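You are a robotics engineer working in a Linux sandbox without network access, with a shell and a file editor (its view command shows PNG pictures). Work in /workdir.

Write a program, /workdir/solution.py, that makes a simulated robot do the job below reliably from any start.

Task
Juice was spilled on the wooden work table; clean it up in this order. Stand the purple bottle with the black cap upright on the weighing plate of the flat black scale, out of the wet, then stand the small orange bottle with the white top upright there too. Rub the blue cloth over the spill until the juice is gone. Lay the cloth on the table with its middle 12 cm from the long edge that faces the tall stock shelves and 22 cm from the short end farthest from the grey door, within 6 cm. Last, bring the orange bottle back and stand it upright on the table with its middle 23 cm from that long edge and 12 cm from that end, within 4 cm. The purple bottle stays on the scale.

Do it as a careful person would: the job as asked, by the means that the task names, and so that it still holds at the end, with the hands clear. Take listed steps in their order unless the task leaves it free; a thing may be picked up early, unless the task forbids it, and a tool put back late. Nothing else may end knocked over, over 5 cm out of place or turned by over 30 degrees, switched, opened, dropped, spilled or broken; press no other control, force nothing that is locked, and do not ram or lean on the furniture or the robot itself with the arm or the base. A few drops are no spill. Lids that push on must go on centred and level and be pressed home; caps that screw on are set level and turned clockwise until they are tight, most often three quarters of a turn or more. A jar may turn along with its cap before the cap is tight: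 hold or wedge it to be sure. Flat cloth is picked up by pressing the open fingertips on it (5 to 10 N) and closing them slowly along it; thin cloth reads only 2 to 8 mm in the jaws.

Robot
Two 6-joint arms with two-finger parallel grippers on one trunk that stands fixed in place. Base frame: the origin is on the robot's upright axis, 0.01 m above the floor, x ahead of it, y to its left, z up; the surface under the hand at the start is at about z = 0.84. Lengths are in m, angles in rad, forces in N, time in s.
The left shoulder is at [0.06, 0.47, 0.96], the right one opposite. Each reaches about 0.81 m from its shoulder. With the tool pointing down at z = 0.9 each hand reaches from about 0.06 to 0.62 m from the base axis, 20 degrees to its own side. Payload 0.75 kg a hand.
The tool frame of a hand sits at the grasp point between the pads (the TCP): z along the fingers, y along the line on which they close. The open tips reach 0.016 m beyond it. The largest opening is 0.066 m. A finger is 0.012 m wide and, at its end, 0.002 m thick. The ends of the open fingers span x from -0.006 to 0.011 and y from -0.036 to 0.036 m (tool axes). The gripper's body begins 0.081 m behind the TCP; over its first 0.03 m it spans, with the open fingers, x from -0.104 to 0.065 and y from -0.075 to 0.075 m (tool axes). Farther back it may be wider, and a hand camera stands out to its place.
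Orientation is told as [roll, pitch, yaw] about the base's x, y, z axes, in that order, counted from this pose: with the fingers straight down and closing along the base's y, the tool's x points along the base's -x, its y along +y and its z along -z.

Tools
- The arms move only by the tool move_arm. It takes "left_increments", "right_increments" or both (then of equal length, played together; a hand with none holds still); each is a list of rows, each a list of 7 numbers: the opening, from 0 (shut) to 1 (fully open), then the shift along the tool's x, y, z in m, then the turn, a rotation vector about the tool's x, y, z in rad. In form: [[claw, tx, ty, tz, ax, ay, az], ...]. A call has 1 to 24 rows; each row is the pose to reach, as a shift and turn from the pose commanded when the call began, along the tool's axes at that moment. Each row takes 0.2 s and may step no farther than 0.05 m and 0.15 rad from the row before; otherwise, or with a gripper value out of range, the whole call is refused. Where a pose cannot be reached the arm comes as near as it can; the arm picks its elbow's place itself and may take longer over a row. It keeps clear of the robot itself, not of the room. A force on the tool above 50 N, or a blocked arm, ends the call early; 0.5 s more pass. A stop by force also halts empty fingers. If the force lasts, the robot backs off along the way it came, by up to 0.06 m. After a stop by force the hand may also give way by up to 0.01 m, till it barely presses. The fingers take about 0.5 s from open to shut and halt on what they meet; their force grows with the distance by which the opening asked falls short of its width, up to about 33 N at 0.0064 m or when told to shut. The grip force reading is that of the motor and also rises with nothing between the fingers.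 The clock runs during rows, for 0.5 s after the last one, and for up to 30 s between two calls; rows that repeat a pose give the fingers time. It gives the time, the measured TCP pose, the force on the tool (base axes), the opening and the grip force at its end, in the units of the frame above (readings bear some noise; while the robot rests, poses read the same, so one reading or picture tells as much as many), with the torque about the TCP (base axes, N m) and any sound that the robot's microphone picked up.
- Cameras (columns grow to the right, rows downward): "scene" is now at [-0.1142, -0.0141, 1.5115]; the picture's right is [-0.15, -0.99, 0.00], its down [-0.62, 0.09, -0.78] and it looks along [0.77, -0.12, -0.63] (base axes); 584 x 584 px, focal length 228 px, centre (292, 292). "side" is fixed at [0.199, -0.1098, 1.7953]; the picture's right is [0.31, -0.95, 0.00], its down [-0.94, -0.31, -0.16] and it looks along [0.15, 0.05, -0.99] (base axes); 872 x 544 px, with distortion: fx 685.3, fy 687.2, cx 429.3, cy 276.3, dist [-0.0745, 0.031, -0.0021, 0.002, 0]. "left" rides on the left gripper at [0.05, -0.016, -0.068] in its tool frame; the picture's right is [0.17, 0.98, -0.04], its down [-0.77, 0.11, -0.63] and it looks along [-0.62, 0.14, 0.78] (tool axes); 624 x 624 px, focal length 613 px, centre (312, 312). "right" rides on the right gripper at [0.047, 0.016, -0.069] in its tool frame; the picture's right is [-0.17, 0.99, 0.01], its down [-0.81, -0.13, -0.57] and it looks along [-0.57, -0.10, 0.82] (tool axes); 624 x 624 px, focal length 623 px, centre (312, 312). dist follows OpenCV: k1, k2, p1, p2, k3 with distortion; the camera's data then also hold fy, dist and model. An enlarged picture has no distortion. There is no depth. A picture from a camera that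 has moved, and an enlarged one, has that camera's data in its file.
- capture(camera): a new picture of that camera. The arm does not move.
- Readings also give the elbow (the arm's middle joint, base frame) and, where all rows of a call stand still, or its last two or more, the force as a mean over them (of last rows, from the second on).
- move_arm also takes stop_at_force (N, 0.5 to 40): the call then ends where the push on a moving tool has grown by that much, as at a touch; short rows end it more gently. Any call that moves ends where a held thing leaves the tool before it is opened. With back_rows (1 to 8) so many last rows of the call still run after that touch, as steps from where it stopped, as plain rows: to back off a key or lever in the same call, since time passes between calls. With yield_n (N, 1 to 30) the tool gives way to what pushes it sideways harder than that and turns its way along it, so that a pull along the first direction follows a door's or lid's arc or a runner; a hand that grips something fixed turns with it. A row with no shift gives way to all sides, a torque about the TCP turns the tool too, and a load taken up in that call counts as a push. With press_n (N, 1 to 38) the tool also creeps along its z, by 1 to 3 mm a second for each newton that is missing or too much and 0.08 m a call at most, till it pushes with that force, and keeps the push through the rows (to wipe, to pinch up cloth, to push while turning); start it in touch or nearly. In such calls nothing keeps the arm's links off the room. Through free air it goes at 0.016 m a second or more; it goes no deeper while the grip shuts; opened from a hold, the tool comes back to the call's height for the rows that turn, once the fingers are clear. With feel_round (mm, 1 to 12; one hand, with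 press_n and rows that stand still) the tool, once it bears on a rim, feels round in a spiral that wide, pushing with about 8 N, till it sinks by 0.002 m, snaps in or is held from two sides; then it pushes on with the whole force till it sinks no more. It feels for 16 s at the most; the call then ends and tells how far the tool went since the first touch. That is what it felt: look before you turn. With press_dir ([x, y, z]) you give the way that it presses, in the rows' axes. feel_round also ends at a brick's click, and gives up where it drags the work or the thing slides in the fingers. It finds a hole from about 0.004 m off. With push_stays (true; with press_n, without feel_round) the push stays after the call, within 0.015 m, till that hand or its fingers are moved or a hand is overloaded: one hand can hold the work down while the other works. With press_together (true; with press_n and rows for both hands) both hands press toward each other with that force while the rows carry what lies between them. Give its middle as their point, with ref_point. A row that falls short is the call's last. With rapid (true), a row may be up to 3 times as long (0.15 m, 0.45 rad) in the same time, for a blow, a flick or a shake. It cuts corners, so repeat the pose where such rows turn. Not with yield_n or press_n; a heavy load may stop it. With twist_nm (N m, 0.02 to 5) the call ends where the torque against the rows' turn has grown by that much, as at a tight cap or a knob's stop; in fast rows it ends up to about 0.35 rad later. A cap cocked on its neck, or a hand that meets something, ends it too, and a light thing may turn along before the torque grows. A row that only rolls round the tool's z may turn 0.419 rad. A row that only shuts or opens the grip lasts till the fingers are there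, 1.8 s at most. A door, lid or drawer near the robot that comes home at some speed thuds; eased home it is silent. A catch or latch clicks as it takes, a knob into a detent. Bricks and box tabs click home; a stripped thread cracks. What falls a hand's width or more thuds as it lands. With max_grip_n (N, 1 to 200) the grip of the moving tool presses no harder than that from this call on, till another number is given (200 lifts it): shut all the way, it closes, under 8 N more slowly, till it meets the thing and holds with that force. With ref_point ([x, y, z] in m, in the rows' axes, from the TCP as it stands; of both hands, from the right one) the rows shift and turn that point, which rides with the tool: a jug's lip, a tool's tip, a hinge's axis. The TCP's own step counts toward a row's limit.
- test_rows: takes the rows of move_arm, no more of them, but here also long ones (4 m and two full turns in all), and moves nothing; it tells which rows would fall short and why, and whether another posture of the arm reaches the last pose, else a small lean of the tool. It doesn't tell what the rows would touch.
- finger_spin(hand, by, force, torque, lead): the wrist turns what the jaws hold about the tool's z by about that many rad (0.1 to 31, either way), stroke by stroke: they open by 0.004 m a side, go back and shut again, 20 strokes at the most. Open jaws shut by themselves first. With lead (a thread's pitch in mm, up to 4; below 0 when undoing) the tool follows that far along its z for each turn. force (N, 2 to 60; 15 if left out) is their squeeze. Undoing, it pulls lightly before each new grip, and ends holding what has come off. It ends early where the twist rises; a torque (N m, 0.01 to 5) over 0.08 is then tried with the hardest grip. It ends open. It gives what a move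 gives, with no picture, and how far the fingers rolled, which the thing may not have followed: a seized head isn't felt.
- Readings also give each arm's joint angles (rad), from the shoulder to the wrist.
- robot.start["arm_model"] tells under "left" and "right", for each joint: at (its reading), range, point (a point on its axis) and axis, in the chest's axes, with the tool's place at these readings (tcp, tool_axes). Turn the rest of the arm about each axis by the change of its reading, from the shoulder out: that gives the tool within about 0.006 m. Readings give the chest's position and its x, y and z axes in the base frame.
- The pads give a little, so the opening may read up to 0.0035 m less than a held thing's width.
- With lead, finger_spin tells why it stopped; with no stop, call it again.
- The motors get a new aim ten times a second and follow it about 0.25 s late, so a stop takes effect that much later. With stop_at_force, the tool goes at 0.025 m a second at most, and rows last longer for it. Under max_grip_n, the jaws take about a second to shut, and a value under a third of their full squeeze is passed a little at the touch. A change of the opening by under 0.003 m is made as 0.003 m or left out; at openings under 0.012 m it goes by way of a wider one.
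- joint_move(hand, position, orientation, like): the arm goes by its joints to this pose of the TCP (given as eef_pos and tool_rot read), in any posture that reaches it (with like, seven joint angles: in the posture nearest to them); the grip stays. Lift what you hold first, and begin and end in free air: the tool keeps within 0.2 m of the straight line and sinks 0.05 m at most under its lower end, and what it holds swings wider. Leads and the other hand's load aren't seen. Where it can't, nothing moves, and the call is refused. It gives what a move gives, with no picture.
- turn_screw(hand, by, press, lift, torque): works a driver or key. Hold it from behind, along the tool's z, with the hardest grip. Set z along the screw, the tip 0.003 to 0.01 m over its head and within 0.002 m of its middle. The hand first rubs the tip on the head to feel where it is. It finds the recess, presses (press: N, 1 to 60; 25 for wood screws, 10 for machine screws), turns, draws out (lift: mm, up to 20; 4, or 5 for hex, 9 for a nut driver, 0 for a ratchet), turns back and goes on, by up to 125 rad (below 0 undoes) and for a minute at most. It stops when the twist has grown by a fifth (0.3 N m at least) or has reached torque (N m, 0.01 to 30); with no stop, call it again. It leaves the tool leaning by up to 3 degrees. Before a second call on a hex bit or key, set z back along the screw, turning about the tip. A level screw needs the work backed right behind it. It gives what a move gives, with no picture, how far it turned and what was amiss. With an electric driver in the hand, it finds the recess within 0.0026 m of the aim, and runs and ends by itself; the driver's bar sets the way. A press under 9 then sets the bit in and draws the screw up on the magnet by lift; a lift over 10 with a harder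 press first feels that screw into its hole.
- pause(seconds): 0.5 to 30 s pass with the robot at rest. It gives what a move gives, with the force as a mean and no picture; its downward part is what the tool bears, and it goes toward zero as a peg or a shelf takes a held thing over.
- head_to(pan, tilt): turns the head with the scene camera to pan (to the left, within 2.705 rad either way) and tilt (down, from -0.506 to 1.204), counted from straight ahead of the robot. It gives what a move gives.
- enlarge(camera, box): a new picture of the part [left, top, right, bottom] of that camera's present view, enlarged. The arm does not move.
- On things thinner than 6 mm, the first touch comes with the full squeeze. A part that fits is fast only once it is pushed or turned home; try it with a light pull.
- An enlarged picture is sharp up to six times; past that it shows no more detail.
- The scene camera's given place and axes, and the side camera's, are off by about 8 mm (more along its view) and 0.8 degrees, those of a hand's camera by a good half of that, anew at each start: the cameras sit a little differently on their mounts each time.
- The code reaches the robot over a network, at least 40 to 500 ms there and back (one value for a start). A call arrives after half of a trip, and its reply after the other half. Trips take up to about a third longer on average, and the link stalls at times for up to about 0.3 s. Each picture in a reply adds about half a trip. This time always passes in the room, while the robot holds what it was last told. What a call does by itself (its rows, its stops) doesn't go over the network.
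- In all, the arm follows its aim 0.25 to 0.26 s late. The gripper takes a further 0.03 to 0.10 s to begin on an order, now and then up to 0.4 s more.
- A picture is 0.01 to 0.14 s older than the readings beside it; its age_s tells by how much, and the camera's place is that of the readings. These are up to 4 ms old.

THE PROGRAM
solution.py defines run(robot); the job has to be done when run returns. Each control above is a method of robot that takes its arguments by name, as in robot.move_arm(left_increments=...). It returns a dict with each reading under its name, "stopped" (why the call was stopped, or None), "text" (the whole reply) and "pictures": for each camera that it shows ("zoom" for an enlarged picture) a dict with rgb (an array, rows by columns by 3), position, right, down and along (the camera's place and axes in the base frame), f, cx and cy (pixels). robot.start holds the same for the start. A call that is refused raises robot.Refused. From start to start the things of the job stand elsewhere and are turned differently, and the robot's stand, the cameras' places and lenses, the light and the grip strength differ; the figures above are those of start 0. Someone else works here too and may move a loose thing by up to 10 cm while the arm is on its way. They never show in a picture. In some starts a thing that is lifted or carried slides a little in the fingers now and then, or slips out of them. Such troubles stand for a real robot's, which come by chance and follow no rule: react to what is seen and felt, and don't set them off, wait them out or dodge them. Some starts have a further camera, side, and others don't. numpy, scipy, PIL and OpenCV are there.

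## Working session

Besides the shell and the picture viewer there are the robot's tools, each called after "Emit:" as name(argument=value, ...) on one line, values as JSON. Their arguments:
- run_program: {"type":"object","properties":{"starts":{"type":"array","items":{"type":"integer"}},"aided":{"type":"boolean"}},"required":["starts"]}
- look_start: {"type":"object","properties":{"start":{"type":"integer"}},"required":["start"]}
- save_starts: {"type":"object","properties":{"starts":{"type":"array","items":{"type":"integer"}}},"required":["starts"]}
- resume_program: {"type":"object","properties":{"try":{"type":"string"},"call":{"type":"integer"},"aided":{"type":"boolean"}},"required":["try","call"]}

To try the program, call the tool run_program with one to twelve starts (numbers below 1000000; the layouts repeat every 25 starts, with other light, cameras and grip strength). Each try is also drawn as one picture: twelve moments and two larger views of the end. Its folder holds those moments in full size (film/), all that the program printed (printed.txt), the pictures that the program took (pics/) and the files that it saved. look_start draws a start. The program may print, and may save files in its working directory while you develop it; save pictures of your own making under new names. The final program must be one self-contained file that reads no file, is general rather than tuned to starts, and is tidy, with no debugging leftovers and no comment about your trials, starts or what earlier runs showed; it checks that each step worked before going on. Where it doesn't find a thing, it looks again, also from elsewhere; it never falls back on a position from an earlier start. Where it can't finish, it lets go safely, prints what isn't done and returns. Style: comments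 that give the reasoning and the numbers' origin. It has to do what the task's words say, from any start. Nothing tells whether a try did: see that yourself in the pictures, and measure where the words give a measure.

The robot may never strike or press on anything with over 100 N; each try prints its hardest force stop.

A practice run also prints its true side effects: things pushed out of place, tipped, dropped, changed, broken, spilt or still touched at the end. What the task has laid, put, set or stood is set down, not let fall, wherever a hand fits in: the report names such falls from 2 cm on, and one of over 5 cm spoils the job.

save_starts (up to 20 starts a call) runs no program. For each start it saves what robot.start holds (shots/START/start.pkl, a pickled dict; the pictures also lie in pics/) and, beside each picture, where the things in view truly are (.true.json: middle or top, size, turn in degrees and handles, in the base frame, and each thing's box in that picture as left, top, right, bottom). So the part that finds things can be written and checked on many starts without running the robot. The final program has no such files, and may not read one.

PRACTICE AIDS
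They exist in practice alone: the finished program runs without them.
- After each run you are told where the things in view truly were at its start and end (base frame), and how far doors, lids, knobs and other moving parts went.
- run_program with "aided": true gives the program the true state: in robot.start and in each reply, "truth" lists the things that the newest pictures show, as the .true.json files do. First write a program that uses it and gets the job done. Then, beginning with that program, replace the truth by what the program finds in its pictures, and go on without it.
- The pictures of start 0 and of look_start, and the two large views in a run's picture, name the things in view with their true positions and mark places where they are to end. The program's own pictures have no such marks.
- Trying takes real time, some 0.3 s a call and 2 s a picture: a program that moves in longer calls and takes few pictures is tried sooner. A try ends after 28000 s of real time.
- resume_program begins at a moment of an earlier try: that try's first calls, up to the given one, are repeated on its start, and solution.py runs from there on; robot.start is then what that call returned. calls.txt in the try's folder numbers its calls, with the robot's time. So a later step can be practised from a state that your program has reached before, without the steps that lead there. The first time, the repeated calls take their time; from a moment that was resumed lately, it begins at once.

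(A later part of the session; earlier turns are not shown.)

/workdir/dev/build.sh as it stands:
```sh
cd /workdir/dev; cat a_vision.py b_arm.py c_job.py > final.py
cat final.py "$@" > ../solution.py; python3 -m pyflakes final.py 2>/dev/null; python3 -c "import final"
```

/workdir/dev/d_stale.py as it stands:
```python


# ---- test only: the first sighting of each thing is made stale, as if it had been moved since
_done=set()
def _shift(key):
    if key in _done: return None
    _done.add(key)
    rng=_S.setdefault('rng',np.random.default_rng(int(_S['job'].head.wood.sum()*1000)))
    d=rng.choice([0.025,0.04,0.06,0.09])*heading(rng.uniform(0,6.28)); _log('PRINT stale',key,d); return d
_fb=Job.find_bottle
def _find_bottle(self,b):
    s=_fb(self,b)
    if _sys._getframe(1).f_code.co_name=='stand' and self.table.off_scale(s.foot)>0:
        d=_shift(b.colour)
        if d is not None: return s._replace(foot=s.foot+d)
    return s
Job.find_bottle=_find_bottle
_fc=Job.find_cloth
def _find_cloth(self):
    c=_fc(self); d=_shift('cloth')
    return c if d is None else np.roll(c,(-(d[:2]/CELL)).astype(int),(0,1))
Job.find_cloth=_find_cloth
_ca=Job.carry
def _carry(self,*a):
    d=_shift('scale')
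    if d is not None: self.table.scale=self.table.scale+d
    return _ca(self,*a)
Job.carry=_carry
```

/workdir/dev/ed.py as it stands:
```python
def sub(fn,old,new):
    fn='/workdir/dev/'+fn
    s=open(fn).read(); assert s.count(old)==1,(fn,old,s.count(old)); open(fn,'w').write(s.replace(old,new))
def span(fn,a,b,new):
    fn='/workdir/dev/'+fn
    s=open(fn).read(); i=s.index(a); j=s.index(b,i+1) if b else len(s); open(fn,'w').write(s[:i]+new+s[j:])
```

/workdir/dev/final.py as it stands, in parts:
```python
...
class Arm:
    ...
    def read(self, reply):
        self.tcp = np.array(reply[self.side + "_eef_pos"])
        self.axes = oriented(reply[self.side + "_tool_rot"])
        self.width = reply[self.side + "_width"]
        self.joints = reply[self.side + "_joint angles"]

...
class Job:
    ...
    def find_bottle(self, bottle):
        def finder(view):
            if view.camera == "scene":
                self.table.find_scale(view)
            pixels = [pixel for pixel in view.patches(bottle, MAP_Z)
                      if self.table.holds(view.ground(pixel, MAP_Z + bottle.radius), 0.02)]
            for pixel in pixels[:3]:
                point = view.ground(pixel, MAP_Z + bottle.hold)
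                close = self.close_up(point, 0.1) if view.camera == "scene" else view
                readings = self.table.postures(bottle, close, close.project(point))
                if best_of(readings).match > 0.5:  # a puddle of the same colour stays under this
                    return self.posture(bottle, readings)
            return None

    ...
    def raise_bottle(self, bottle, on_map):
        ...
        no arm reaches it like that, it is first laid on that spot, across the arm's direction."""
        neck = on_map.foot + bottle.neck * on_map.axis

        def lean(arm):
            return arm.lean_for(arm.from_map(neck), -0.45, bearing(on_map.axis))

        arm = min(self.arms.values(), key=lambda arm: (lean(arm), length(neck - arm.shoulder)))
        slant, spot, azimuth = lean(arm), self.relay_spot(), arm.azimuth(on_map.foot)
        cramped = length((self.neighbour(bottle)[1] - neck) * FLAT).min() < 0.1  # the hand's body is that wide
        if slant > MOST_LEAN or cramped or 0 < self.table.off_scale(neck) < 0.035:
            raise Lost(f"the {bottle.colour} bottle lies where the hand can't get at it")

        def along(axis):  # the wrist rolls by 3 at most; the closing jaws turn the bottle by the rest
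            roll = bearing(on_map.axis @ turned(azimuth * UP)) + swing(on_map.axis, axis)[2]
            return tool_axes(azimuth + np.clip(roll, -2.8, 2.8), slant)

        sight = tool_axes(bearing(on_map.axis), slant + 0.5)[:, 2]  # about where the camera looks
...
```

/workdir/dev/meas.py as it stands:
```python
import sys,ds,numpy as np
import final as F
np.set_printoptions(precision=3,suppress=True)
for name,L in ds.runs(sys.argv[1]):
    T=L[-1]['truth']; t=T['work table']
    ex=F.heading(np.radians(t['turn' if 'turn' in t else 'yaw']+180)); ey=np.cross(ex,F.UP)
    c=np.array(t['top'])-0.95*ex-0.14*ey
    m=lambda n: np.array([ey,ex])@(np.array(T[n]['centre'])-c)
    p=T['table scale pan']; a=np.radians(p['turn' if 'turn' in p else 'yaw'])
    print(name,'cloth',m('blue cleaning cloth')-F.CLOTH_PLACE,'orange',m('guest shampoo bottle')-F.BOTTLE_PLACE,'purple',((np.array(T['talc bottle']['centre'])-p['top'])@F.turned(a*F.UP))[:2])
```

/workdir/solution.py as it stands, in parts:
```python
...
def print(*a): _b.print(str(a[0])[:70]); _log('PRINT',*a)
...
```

View /workdir/dev/o.png

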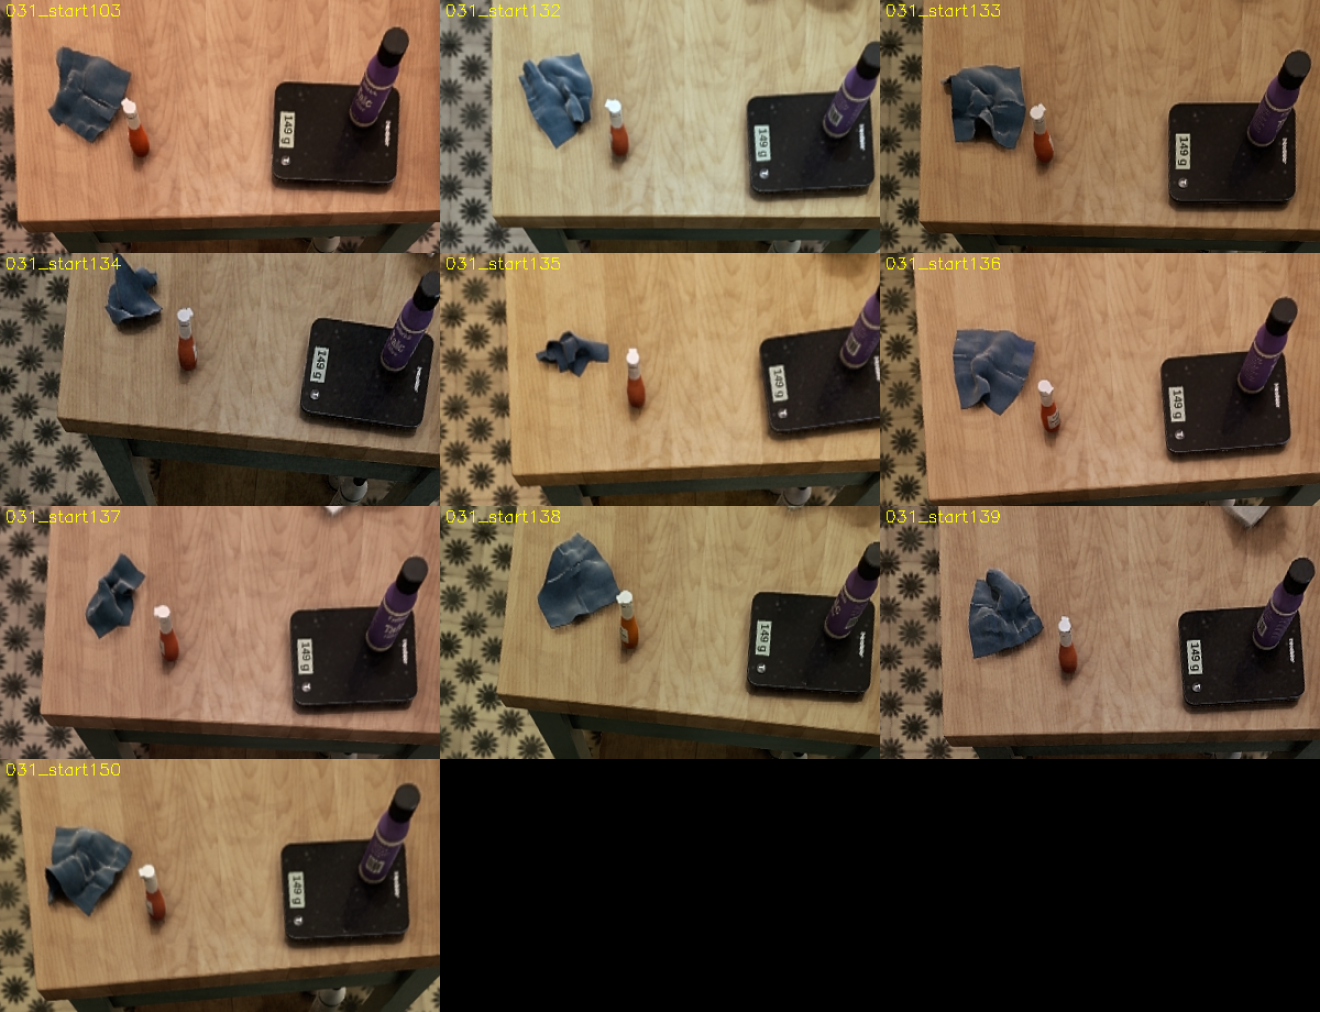

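```bash
cd /workdir/runs; for r in 016 018 027 031; do echo "run $r (after pinch / after 1st draw / after rub / end)"; for d in ${r}_*; do a=$(grep " pinch_cloth w" $d/out.txt | head -1 | sed 's/.*C\[[^]]*\]\///'); b=$(grep "\.mv.*draw_cloth" $d/out.txt | head -1 | sed 's/.*C\[[^]]*\]\///' | cut -c1-4); c=$(grep " film [0-9]" $d/out.txt | head -1 | sed 's/.*C\[[^]]*\]\///'); e=$(grep "find_cloth \[" $d/out.txt | tail -1 | sed 's/.*C\[[^]]*\]\///'); echo -n "$a/$b/$c/$e  "; done; echo; done; grep -E "\.mv.*(pinch_cloth|draw_cloth|rub|wipe)" 031_start135/out.txt | tail -22 | sed -e 's/ P\[.*C\[/ C[/' | cut -c1-125
```

```text
run 016 (after pinch / after 1st draw / after rub / end)
0.61/0.59/0.42/0.44  0.55/0.56/0.4/0.69  0.4/0.39/0.3/0.5  0.52/0.52/0.39/0.63  0.69/0.67/0.61/0.78  0.7/0.69/0.69/0.84  0.72/0.68/0.52/0.48  0.61/0.61/0.54/0.46  0.66/0.64/0.56/0.72  0.81/0.76/0.46/0.54  
run 018 (after pinch / after 1st draw / after rub / end)
0.72/0.69/0.44/0.59  0.72/0.69/0.4/0.51  0.77/0.77/0.47/0.55  0.57/0.57/0.44/0.43  0.79/0.76/0.56/0.44  0.61/0.57/0.44/0.55  0.65/0.65/0.51/0.47  0.67/0.66/0.38/0.4  0.49/0.49/0.42/0.45  0.63/0.63/0.39/0.41  
run 027 (after pinch / after 1st draw / after rub / end)
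0.74/0.54/0.56/0.65  0.59/0.44/0.32/0.37  0.48/0.47/0.44/0.6  0.78/0.75/0.57/0.84  
run 031 (after pinch / after 1st draw / after rub / end)
0.76/0.71/0.49/0.77  0.56/0.44/0.43/0.72  0.57/0.48/0.53/0.79  0.46/0.44/0.37/0.45  0.57/0.63/0.52/0.33  0.72/0.68/0.76/0.85  0.6/0.45/0.37/0.44  0.65/0.59/0.56/0.81  0.55/0.53/0.57/0.7  0.75/0.54/0.6/0.78  
 199.8 .mv l touch_down<land_on_cloth<pinch_cloth 8 [ 0.451 -0.021  0.875] f 26 w 0.0661  C[0.470 -0.016]/0.91  
 207.2 .mv l work_fingers<pinch_cloth<wipe 22 [ 0.453 -0.023  0.875] f 16 w 0.0023  C[0.464 -0.023]/0.6  
 208.2 .mv l pinch_cloth<wipe<clear_juice 2 [ 0.449 -0.018  0.88 ] f 24 w 0.0023  C[0.460 -0.019]/0.57  
 210.8 .mv l glide<draw_cloth<wipe 10 [0.407 0.018 0.875] f 20 w 0.0023  C[0.419 0.018]/0.63  
 213.0 .mv l touch_down<wipe<clear_juice 8 [0.407 0.017 0.875] f 20 w 0.0023  C[0.419 0.018]/0.63  
 218.4 .mv l rub<wipe<clear_juice 24 [0.395 0.045 0.875] f 21 w 0.0023  C[0.401 0.048]/0.68  
 223.8 .mv l rub<wipe<clear_juice 24 [ 0.435 -0.017  0.874] f 27 w 0.0023  C[0.436 -0.008]/0.59  
 227.1 .mv l rub<wipe<clear_juice 14 [0.411 0.022 0.875] f 21 w 0.0023  C[0.419 0.026]/0.65  
 232.5 .mv l rub<wipe<clear_juice 24 [0.37  0.033 0.875] f 12 w 0.0023  C[0.379 0.037]/0.63  
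 237.9 .mv l rub<wipe<clear_juice 24 [ 0.389 -0.008  0.875] f 24 w 0.0023  C[0.391 0.000]/0.58  
 242.5 .mv l rub<wipe<clear_juice 20 [0.397 0.007 0.875] f 19 w 0.0023  C[0.400 0.005]/0.6  
 248.0 .mv l rub<wipe<clear_juice 24 [0.395 0.046 0.875] f 21 w 0.0023  C[0.394 0.045]/0.63  
 253.3 .mv l rub<wipe<clear_juice 24 [ 0.435 -0.018  0.875] f 27 w 0.0023  C[0.435 -0.009]/0.56  
 256.7 .mv l rub<wipe<clear_juice 14 [0.411 0.022 0.875] f 21 w 0.0023  C[0.418 0.027]/0.64  
 261.5 .mv l glide<draw_cloth<wipe 21 [0.399 0.192 0.884] f 3 w 0.0023  C[0.394 0.186]/0.52  
 265.2 .mv l glide<draw_cloth<wipe 14 [0.498 0.175 0.886] f 8 w 0.0023  C[0.469 0.173]/0.29  
 267.4 .mv l touch_down<wipe<clear_juice 8 [0.498 0.175 0.88 ] f 8 w 0.0023  C[0.470 0.174]/0.31  
 268.8 .mv l touch_down<wipe<clear_juice 4 [0.498 0.175 0.876] f 8 w 0.0023  C[0.470 0.176]/0.3  
 270.2 .mv l touch_down<wipe<clear_juice 4 [0.498 0.175 0.875] f 10 w 0.0023  C[0.471 0.175]/0.29  
 271.6 .mv l touch_down<wipe<clear_juice 4 [0.498 0.175 0.875] f 11 w 0.0023  C[0.471 0.175]/0.29  
 274.4 .mv l work_fingers<wipe<clear_juice 11 [0.499 0.176 0.874] f 9 w 0.0597  C[0.456 0.156]/0.29  
 275.8 .mv l wipe<clear_juice<run 4 [0.494 0.178 0.894] f 8 w 0.06  C[0.451 0.159]/0.28  
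```

```bash
cd /workdir/dev && sh build.sh d_debug.py d_stale.py
```

```text
(no output)
```

Emit:
run_program(starts=[151,152,154,158,161], aided=true)

```text
start 151: the program ran to its end; ended at 440 s after 289 calls; force stops 0; side effects: none; picture: runs/032_start151/film.png
truly, at the start (base frame, m): talc bottle middle [0.366, -0.054, 0.903], turned -100.0 degrees; table scale pan top [0.426, -0.276, 0.863], turned 172.0 degrees; guest shampoo bottle middle [0.408, 0.224, 0.882], turned 63.0 degrees; blue cleaning cloth middle [0.594, -0.065, 0.846], its own corners [[0.679, 0.001, 0.846], [0.532, 0.018, 0.846], [0.512, -0.127, 0.846], [0.658, -0.145, 0.846]], 100% lying open; work table top [1.281, 0.073, 0.845], turned 175.0 degrees; talc cap middle [0.366, -0.054, 0.955], turned -100.0 degrees; guest shampoo flip top middle [0.409, 0.223, 0.924], turned to -0.0 degrees (shut 0.0, open 150.0); table scale tare button middle [0.386, -0.166, 0.864], slid to -0.0 (shut 0.0, open 0.002); table scale middle [0.428, -0.258, 0.854], turned 172.0 degrees
truly, at the end (base frame, m): talc bottle middle [0.446, -0.306, 0.921], turned -129.0 degrees; table scale pan top [0.426, -0.276, 0.863], turned 172.0 degrees; guest shampoo bottle middle [0.447, 0.064, 0.882], turned 44.0 degrees; blue cleaning cloth middle [0.558, 0.173, 0.854], its own corners [[0.625, 0.109, 0.846], [0.585, 0.242, 0.846], [0.48, 0.205, 0.846], [0.56, 0.124, 0.847]], 62% lying open; work table top [1.281, 0.073, 0.845], turned 175.0 degrees; talc cap middle [0.446, -0.306, 0.973], turned -129.0 degrees; table scale middle [0.428, -0.258, 0.854], turned 172.0 degrees; table scale tare button middle [0.386, -0.166, 0.864], slid to -0.0 (shut 0.0, open 0.002); guest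 shampoo flip top middle [0.448, 0.063, 0.924], turned to -0.0 degrees (shut 0.0, open 150.0)
truly, parts that move: guest shampoo flip top turns from 0 (shut) to 150 (open) degrees: -0 at the start, -0 to -0 on the way, -0 at the end; table scale tare button slides from 0 (shut) to 2 (open) mm: -0 at the start, -0 to -0 on the way, -0 at the end; water softener tap turns from 0 (shut) to 90 (open) degrees: 0 at the start, 0 to 0 on the way, 0 at the end; plasters drawer slides from 0 (shut) to 272 (open) mm: 0 at the start, 0 to 0 on the way, 0 at the end
Trying again: the purple bottle isn't where it was
Trying again: the orange bottle may have been moved
The job is done.

start 152: the program ran to its end; ended at 355 s after 251 calls; force stops 0; side effects: none; picture: runs/032_start152/film.png
truly, at the start (base frame, m): talc bottle middle [0.436, -0.09, 0.907], turned 90.0 degrees; table scale pan top [0.459, -0.276, 0.867], turned 175.0 degrees; guest shampoo bottle middle [0.5, 0.088, 0.886], turned 79.0 degrees; blue cleaning cloth middle [0.594, -0.035, 0.85], its own corners [[0.673, 0.038, 0.85], [0.526, 0.042, 0.85], [0.518, -0.105, 0.85], [0.665, -0.109, 0.85]], 100% lying open; work table top [1.267, 0.164, 0.849], turned -180.0 degrees; talc cap middle [0.436, -0.09, 0.959], turned 90.0 degrees; table scale tare button middle [0.412, -0.167, 0.868], slid to -0.0 (shut 0.0, open 0.002); guest shampoo flip top middle [0.501, 0.088, 0.928], turned to -0.0 degrees (shut 0.0, open 150.0); table scale middle [0.46, -0.258, 0.858], turned 175.0 degrees
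truly, at the end (base frame, m): talc bottle middle [0.482, -0.306, 0.925], turned 63.0 degrees; table scale pan top [0.459, -0.276, 0.867], turned 175.0 degrees; guest shampoo bottle middle [0.441, 0.069, 0.886], turned 83.0 degrees; blue cleaning cloth middle [0.503, 0.182, 0.856], its own corners [[0.562, 0.236, 0.85], [0.433, 0.195, 0.85], [0.446, 0.159, 0.85], [0.561, 0.133, 0.85]], 59% lying open; work table top [1.267, 0.164, 0.849], turned -180.0 degrees; talc cap middle [0.482, -0.306, 0.977], turned 63.0 degrees; table scale middle [0.46, -0.258, 0.858], turned 175.0 degrees; table scale tare button middle [0.412, -0.167, 0.868], slid to -0.0 (shut 0.0, open 0.002); guest shampoo flip top middle [0.442, 0.069, 0.928], turned to -0.0 degrees (shut 0.0, open 150.0)
truly, parts that move: table scale tare button slides from 0 (shut) to 2 (open) mm: -0 at the start, -0 to -0 on the way, -0 at the end; guest shampoo flip top turns from 0 (shut) to 150 (open) degrees: -0 at the start, -0 to -0 on the way, -0 at the end; water softener tap turns from 0 (shut) to 90 (open) degrees: 0 at the start, 0 to 0 on the way, 0 at the end; plasters drawer slides from 0 (shut) to 272 (open) mm: 0 at the start, 0 to 0 on the way, 0 at the end
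Trying again: the purple bottle may have been moved
Trying again: the orange bottle may have been moved
Trying again: the cloth has been moved
The job is done.

start 154: the program ran to its end; ended at 426 s after 293 calls; force stops 0; side effects: none; picture: runs/032_start154/film.png
truly, at the start (base frame, m): talc bottle middle [0.281, 0.047, 0.905], turned -82.0 degrees; table scale pan top [0.389, -0.267, 0.865], turned -179.0 degrees; guest shampoo bottle middle [0.337, 0.287, 0.884], turned 142.0 degrees; blue cleaning cloth middle [0.54, -0.028, 0.848], its own corners [[0.616, 0.048, 0.848], [0.469, 0.048, 0.848], [0.465, -0.099, 0.848], [0.613, -0.099, 0.848]], 100% lying open; work table top [1.207, 0.188, 0.847], turned -178.0 degrees; talc cap middle [0.281, 0.047, 0.957], turned -82.0 degrees; table scale tare button middle [0.332, -0.164, 0.866], slid to -0.0 (shut 0.0, open 0.002); table scale middle [0.388, -0.249, 0.856], turned -179.0 degrees; guest shampoo flip top middle [0.337, 0.288, 0.925], turned to -0.0 degrees (shut 0.0, open 150.0); water softener tap middle [0.716, -0.227, 1.082], turned to 0.0 degrees (shut 0.0, open 90.0)
truly, at the end (base frame, m): talc bottle middle [0.411, -0.289, 0.923], turned -119.0 degrees; table scale pan top [0.389, -0.267, 0.865], turned -179.0 degrees; guest shampoo bottle middle [0.385, 0.067, 0.884], turned 122.0 degrees; blue cleaning cloth middle [0.473, 0.188, 0.852], its own corners [[0.482, 0.285, 0.848], [0.399, 0.183, 0.848], [0.441, 0.109, 0.848], [0.541, 0.157, 0.848]], 73% lying open; work table top [1.207, 0.188, 0.847], turned -178.0 degrees; talc cap middle [0.411, -0.289, 0.975], turned -119.0 degrees; table scale middle [0.388, -0.249, 0.856], turned -179.0 degrees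; table scale tare button middle [0.332, -0.164, 0.866], slid to -0.0 (shut 0.0, open 0.002); guest shampoo flip top middle [0.386, 0.068, 0.925], turned to -0.0 degrees (shut 0.0, open 150.0); water softener tap middle [0.716, -0.227, 1.082], turned to 0.0 degrees (shut 0.0, open 90.0)
truly, parts that move: table scale tare button slides from 0 (shut) to 2 (open) mm: -0 at the start, -0 to -0 on the way, -0 at the end; guest shampoo flip top turns from 0 (shut) to 150 (open) degrees: -0 at the start, -0 to -0 on the way, -0 at the end; water softener tap turns from 0 (shut) to 90 (open) degrees: 0 at the start, 0 to 0 on the way, 0 at the end; plasters drawer slides from 0 (shut) to 272 (open) mm: 0 at the start, 0 to 0 on the way, 0 at the end
Trying again: the purple bottle may have been moved
Trying again: the orange bottle may have been moved
Trying again: the cloth has been moved
Trying again: the orange bottle may have been moved
The job is done.

start 158: the program ran to its end; ended at 381 s after 272 calls; force stops 0; side effects: none; picture: runs/032_start158/film.png
truly, at the start (base frame, m): talc bottle middle [0.298, 0.043, 0.903], turned 2.0 degrees; table scale pan top [0.38, -0.247, 0.863], turned 180.0 degrees; guest shampoo bottle middle [0.385, 0.248, 0.881], turned 65.0 degrees; blue cleaning cloth middle [0.541, -0.024, 0.845], its own corners [[0.621, 0.047, 0.845], [0.474, 0.055, 0.845], [0.462, -0.092, 0.845], [0.61, -0.1, 0.845]], 100% lying open; work table top [1.218, 0.156, 0.845], turned 178.0 degrees; talc cap middle [0.298, 0.043, 0.955], turned 2.0 degrees; guest shampoo flip top middle [0.386, 0.248, 0.923], turned to -0.0 degrees (shut 0.0, open 150.0); table scale tare button middle [0.325, -0.143, 0.864], slid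 to -0.0 (shut 0.0, open 0.002); table scale middle [0.38, -0.229, 0.854], turned 180.0 degrees; water softener tap middle [0.77, -0.17, 1.08], turned to 0.0 degrees (shut 0.0, open 90.0)
truly, at the end (base frame, m): talc bottle middle [0.4, -0.273, 0.921], turned -33.0 degrees; table scale pan top [0.38, -0.247, 0.863], turned 180.0 degrees; guest shampoo bottle middle [0.392, 0.094, 0.881], turned 39.0 degrees; blue cleaning cloth middle [0.476, 0.2, 0.853], its own corners [[0.539, 0.169, 0.845], [0.461, 0.264, 0.845], [0.397, 0.213, 0.845], [0.459, 0.14, 0.845]], 49% lying open; work table top [1.218, 0.156, 0.845], turned 178.0 degrees; talc cap middle [0.4, -0.273, 0.973], turned -33.0 degrees; table scale middle [0.38, -0.229, 0.854], turned 180.0 degrees; guest shampoo flip top middle [0.393, 0.094, 0.923], turned to -0.0 degrees (shut 0.0, open 150.0)
truly, parts that move: guest shampoo flip top turns from 0 (shut) to 150 (open) degrees: -0 at the start, -0 to -0 on the way, -0 at the end; table scale tare button slides from 0 (shut) to 2 (open) mm: -0 at the start, -0 to -0 on the way, -0 at the end; water softener tap turns from 0 (shut) to 90 (open) degrees: 0 at the start, 0 to 0 on the way, 0 at the end; plasters drawer slides from 0 (shut) to 272 (open) mm: 0 at the start, 0 to 0 on the way, 0 at the end
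Trying again: the purple bottle isn't where it was
Trying again: the orange bottle may have been moved
The job is done.

start 161: the program ran to its end; ended at 420 s after 269 calls; force stops 0; side effects: none; picture: runs/032_start161/film.png
truly, at the start (base frame, m): talc bottle middle [0.284, 0.021, 0.904], turned 17.0 degrees; table scale pan top [0.403, -0.228, 0.864], turned -175.0 degrees; guest shampoo bottle middle [0.338, 0.225, 0.883], turned -22.0 degrees; blue cleaning cloth middle [0.536, 0.003, 0.847], its own corners [[0.609, 0.081, 0.847], [0.462, 0.075, 0.847], [0.464, -0.072, 0.847], [0.612, -0.066, 0.847]], 100% lying open; work table top [1.193, 0.248, 0.846], turned -176.0 degrees; guest shampoo flip top middle [0.337, 0.224, 0.924], turned to -0.0 degrees (shut 0.0, open 150.0); talc cap middle [0.284, 0.021, 0.956], turned 17.0 degrees; table scale tare button middle [0.34, -0.129, 0.865], slid to -0.0 (shut 0.0, open 0.002); table scale middle [0.402, -0.21, 0.855], turned -175.0 degrees
truly, at the end (base frame, m): talc bottle middle [0.426, -0.258, 0.922], turned -18.0 degrees; table scale pan top [0.403, -0.228, 0.864], turned -175.0 degrees; guest shampoo bottle middle [0.373, 0.11, 0.883], turned -47.0 degrees; blue cleaning cloth middle [0.448, 0.214, 0.849], its own corners [[0.505, 0.293, 0.861], [0.4, 0.281, 0.847], [0.376, 0.143, 0.847], [0.523, 0.151, 0.847]], 99% lying open; work table top [1.193, 0.248, 0.846], turned -176.0 degrees; talc cap middle [0.426, -0.258, 0.974], turned -18.0 degrees; table scale middle [0.402, -0.21, 0.855], turned -175.0 degrees; guest shampoo flip top middle [0.372, 0.11, 0.924], turned to -0.0 degrees (shut 0.0, open 150.0)
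truly, parts that move: guest shampoo flip top turns from 0 (shut) to 150 (open) degrees: -0 at the start, -0 to -0 on the way, -0 at the end; table scale tare button slides from 0 (shut) to 2 (open) mm: -0 at the start, -0 to -0 on the way, -0 at the end; plasters drawer slides from 0 (shut) to 272 (open) mm: 0 at the start, 0 to 0 on the way, 0 at the end; water softener tap turns from 0 (shut) to 90 (open) degrees: 0 at the start, 0 to 0 on the way, 0 at the end
Trying again: the purple bottle may have been moved
Trying again: the orange bottle may have been moved
The job is done.
```

```bash
cd /workdir/dev && python3 meas.py 032; python3 - <<'E'
from ed import *
sub('c_job.py','''  # a puddle of the same colour stays under this''','''  # most of a bottle's outline is there''')
E
sh build.sh; cmp final.py ../solution.py && wc -l ../solution.py; awk 'length>110{print FILENAME": "FNR": "length}' ../solution.py
python3 - <<'E'
import ast,re
s=open('/workdir/solution.py').read(); t=ast.parse(s)
names=set()
for n in ast.walk(t):
    if isinstance(n,(ast.FunctionDef,ast.ClassDef)): names.add(n.name)
    if isinstance(n,ast.Name) and isinstance(n.ctx,ast.Store): names.add(n.id)
    if isinstance(n,ast.Attribute) and isinstance(n.ctx,ast.Store): names.add(n.attr)
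    if isinstance(n,ast.alias): names.add(n.asname or n.name)
print('used once:',[n for n in names if len(re.findall(r'\b'+n+r'\b',s))<2])
print(re.findall(r'.*(?:\bopen\(|truth|pickle|\btrial|\bstarts?\b \d|debug|sleep).*',s))
E
sed -n '/def home_in/,/def check_hold/p' ../solution.py
```

```text
032_start151 cloth [-0.017  0.001] orange [-0.008 -0.   ] purple [-0.024  0.027]
032_start152 cloth [ 0.002 -0.034] orange [0.005 0.004] purple [-0.026  0.028]
032_start154 cloth [-0.006 -0.004] orange [0.002 0.004] purple [-0.022  0.022]
032_start158 cloth [ 0.002 -0.013] orange [0.001 0.007] purple [-0.02   0.026]
032_start161 cloth [ 0.002 -0.016] orange [-0.01   0.002] purple [-0.02   0.032]
1285 ../solution.py
../solution.py: 1013: 111
used once: []
[]
    def home_in(self, arm, bottle, on_map, stations):
        """Bring the open hand to two (offset from the foot, axes) stations in turn, and fit the
        bottle to the hand camera's pictures there. Returns the sighting and the last view."""
        seen = on_map._replace(foot=arm.from_map(on_map.foot))
        (offset, axes), (near_offset, near_axes) = stations
        arm.travel(seen.foot + offset, axes, 1)
        if arm.camera_error is None:
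            self.calibrate(arm)
            arm.go(arm.aim, claw=1, dwell=1)
        far = self.look(arm.side)
        first = fit_bottle(bottle, [far], slide_onto(bottle, far, seen, 0.06), (30, 20, 10, 5),
                           spread=(0.03, 0.03, 0.015), wrist=0.06)
        if doubtful(first):
            raise Setback(f"the {bottle.colour} bottle isn't where it was")
        # The two sightings only make a landmark if the head still sees the bottle in its place, or
        # if they come out the same twice. Otherwise, either the hand hides the bottle, and earlier
        # landmarks agree, or it has been moved.
        check = self.close_up(on_map.foot + bottle.hold * on_map.axis, 0.1)
        again = fit_bottle(bottle, [check], on_map, (5,), spread=0.003 * FLAT)
        pair = np.array([on_map.foot, first.foot - on_map.foot])
        in_place = again.match > 0.7 * on_map.match or length(pair - arm.unproven).max() < 0.01
        if not in_place and not (arm.landmarks and length(first.foot - seen.foot) < 0.02):
            arm.unproven = pair
            raise Setback(f"the {bottle.colour} bottle may have been moved")

        arm.go(first.foot + near_offset, near_axes, step=0.03, dwell=1)
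        near = self.look(arm.side)
        seen = fit_bottle(bottle, [far, near], first, (40, 20, 10, 5), spread=[0.01] * 3, wrist=0.05)
        if doubtful(seen) or length(seen.foot - first.foot) > 0.02:
            raise Setback(f"the {bottle.colour} bottle has been moved")
        if in_place:
            arm.landmarks.append((again.foot, seen.foot - again.foot))
        return seen, near

    def close_on(self, arm, bottle, seen, earlier, offset, axes):
        """Put the open hand round the bottle, at this offset from its foot, centre it on a last
        look, and grip. Returns the hold: the bottle's sighting in the tool's axes, from the TCP."""
        arm.glide((seen.foot + offset - 0.02 * axes[:, 2], axes), (seen.foot + offset, axes))
        arm.go(arm.aim)  # lets the hand settle for the picture
        last = fit_bottle(bottle, [earlier, self.look(arm.side)], seen, (50, 25, 12, 5),
                          spread=[0.005] * 3, wrist=0.04)
        if doubtful(last):
            raise Setback(f"the {bottle.colour} bottle isn't between the fingers")
        arm.trim(last.foot + offset)
        if not upright(seen.axis):  # the tips have to get well under its axis
            arm.touch_down(4)
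        arm.go(arm.aim, claw=0, max_grip_n=20)  # over ten times its weight, and gentle on plastic
        if not 0.5 * bottle.radius < arm.width < 2.4 * bottle.radius:
            raise Setback(f"the fingers missed the {bottle.colour} bottle")
        return last._replace(foot=(last.foot - arm.tcp) @ arm.axes, axis=last.axis @ arm.axes)

    def check_hold(self, arm, bottle, hold):
```

```bash
cd /workdir/dev && python3 - <<'E'
from ed import *
sub('c_job.py','''  # the hand's body is that wide''','''  # the hand's half width''')
E
sh build.sh; cmp final.py ../solution.py && awk 'length>110' ../solution.py; tail -4 ../solution.py; md5sum ../solution.py
```

```text
                job.free_hands()
            print(f"Stopped: {reason}. Not done: {', '.join(name for name, _ in steps[number:])}.")
            return
    print("The job is done.")
af29989aa8c961e2624e7d41095a90b9  ../solution.py
```

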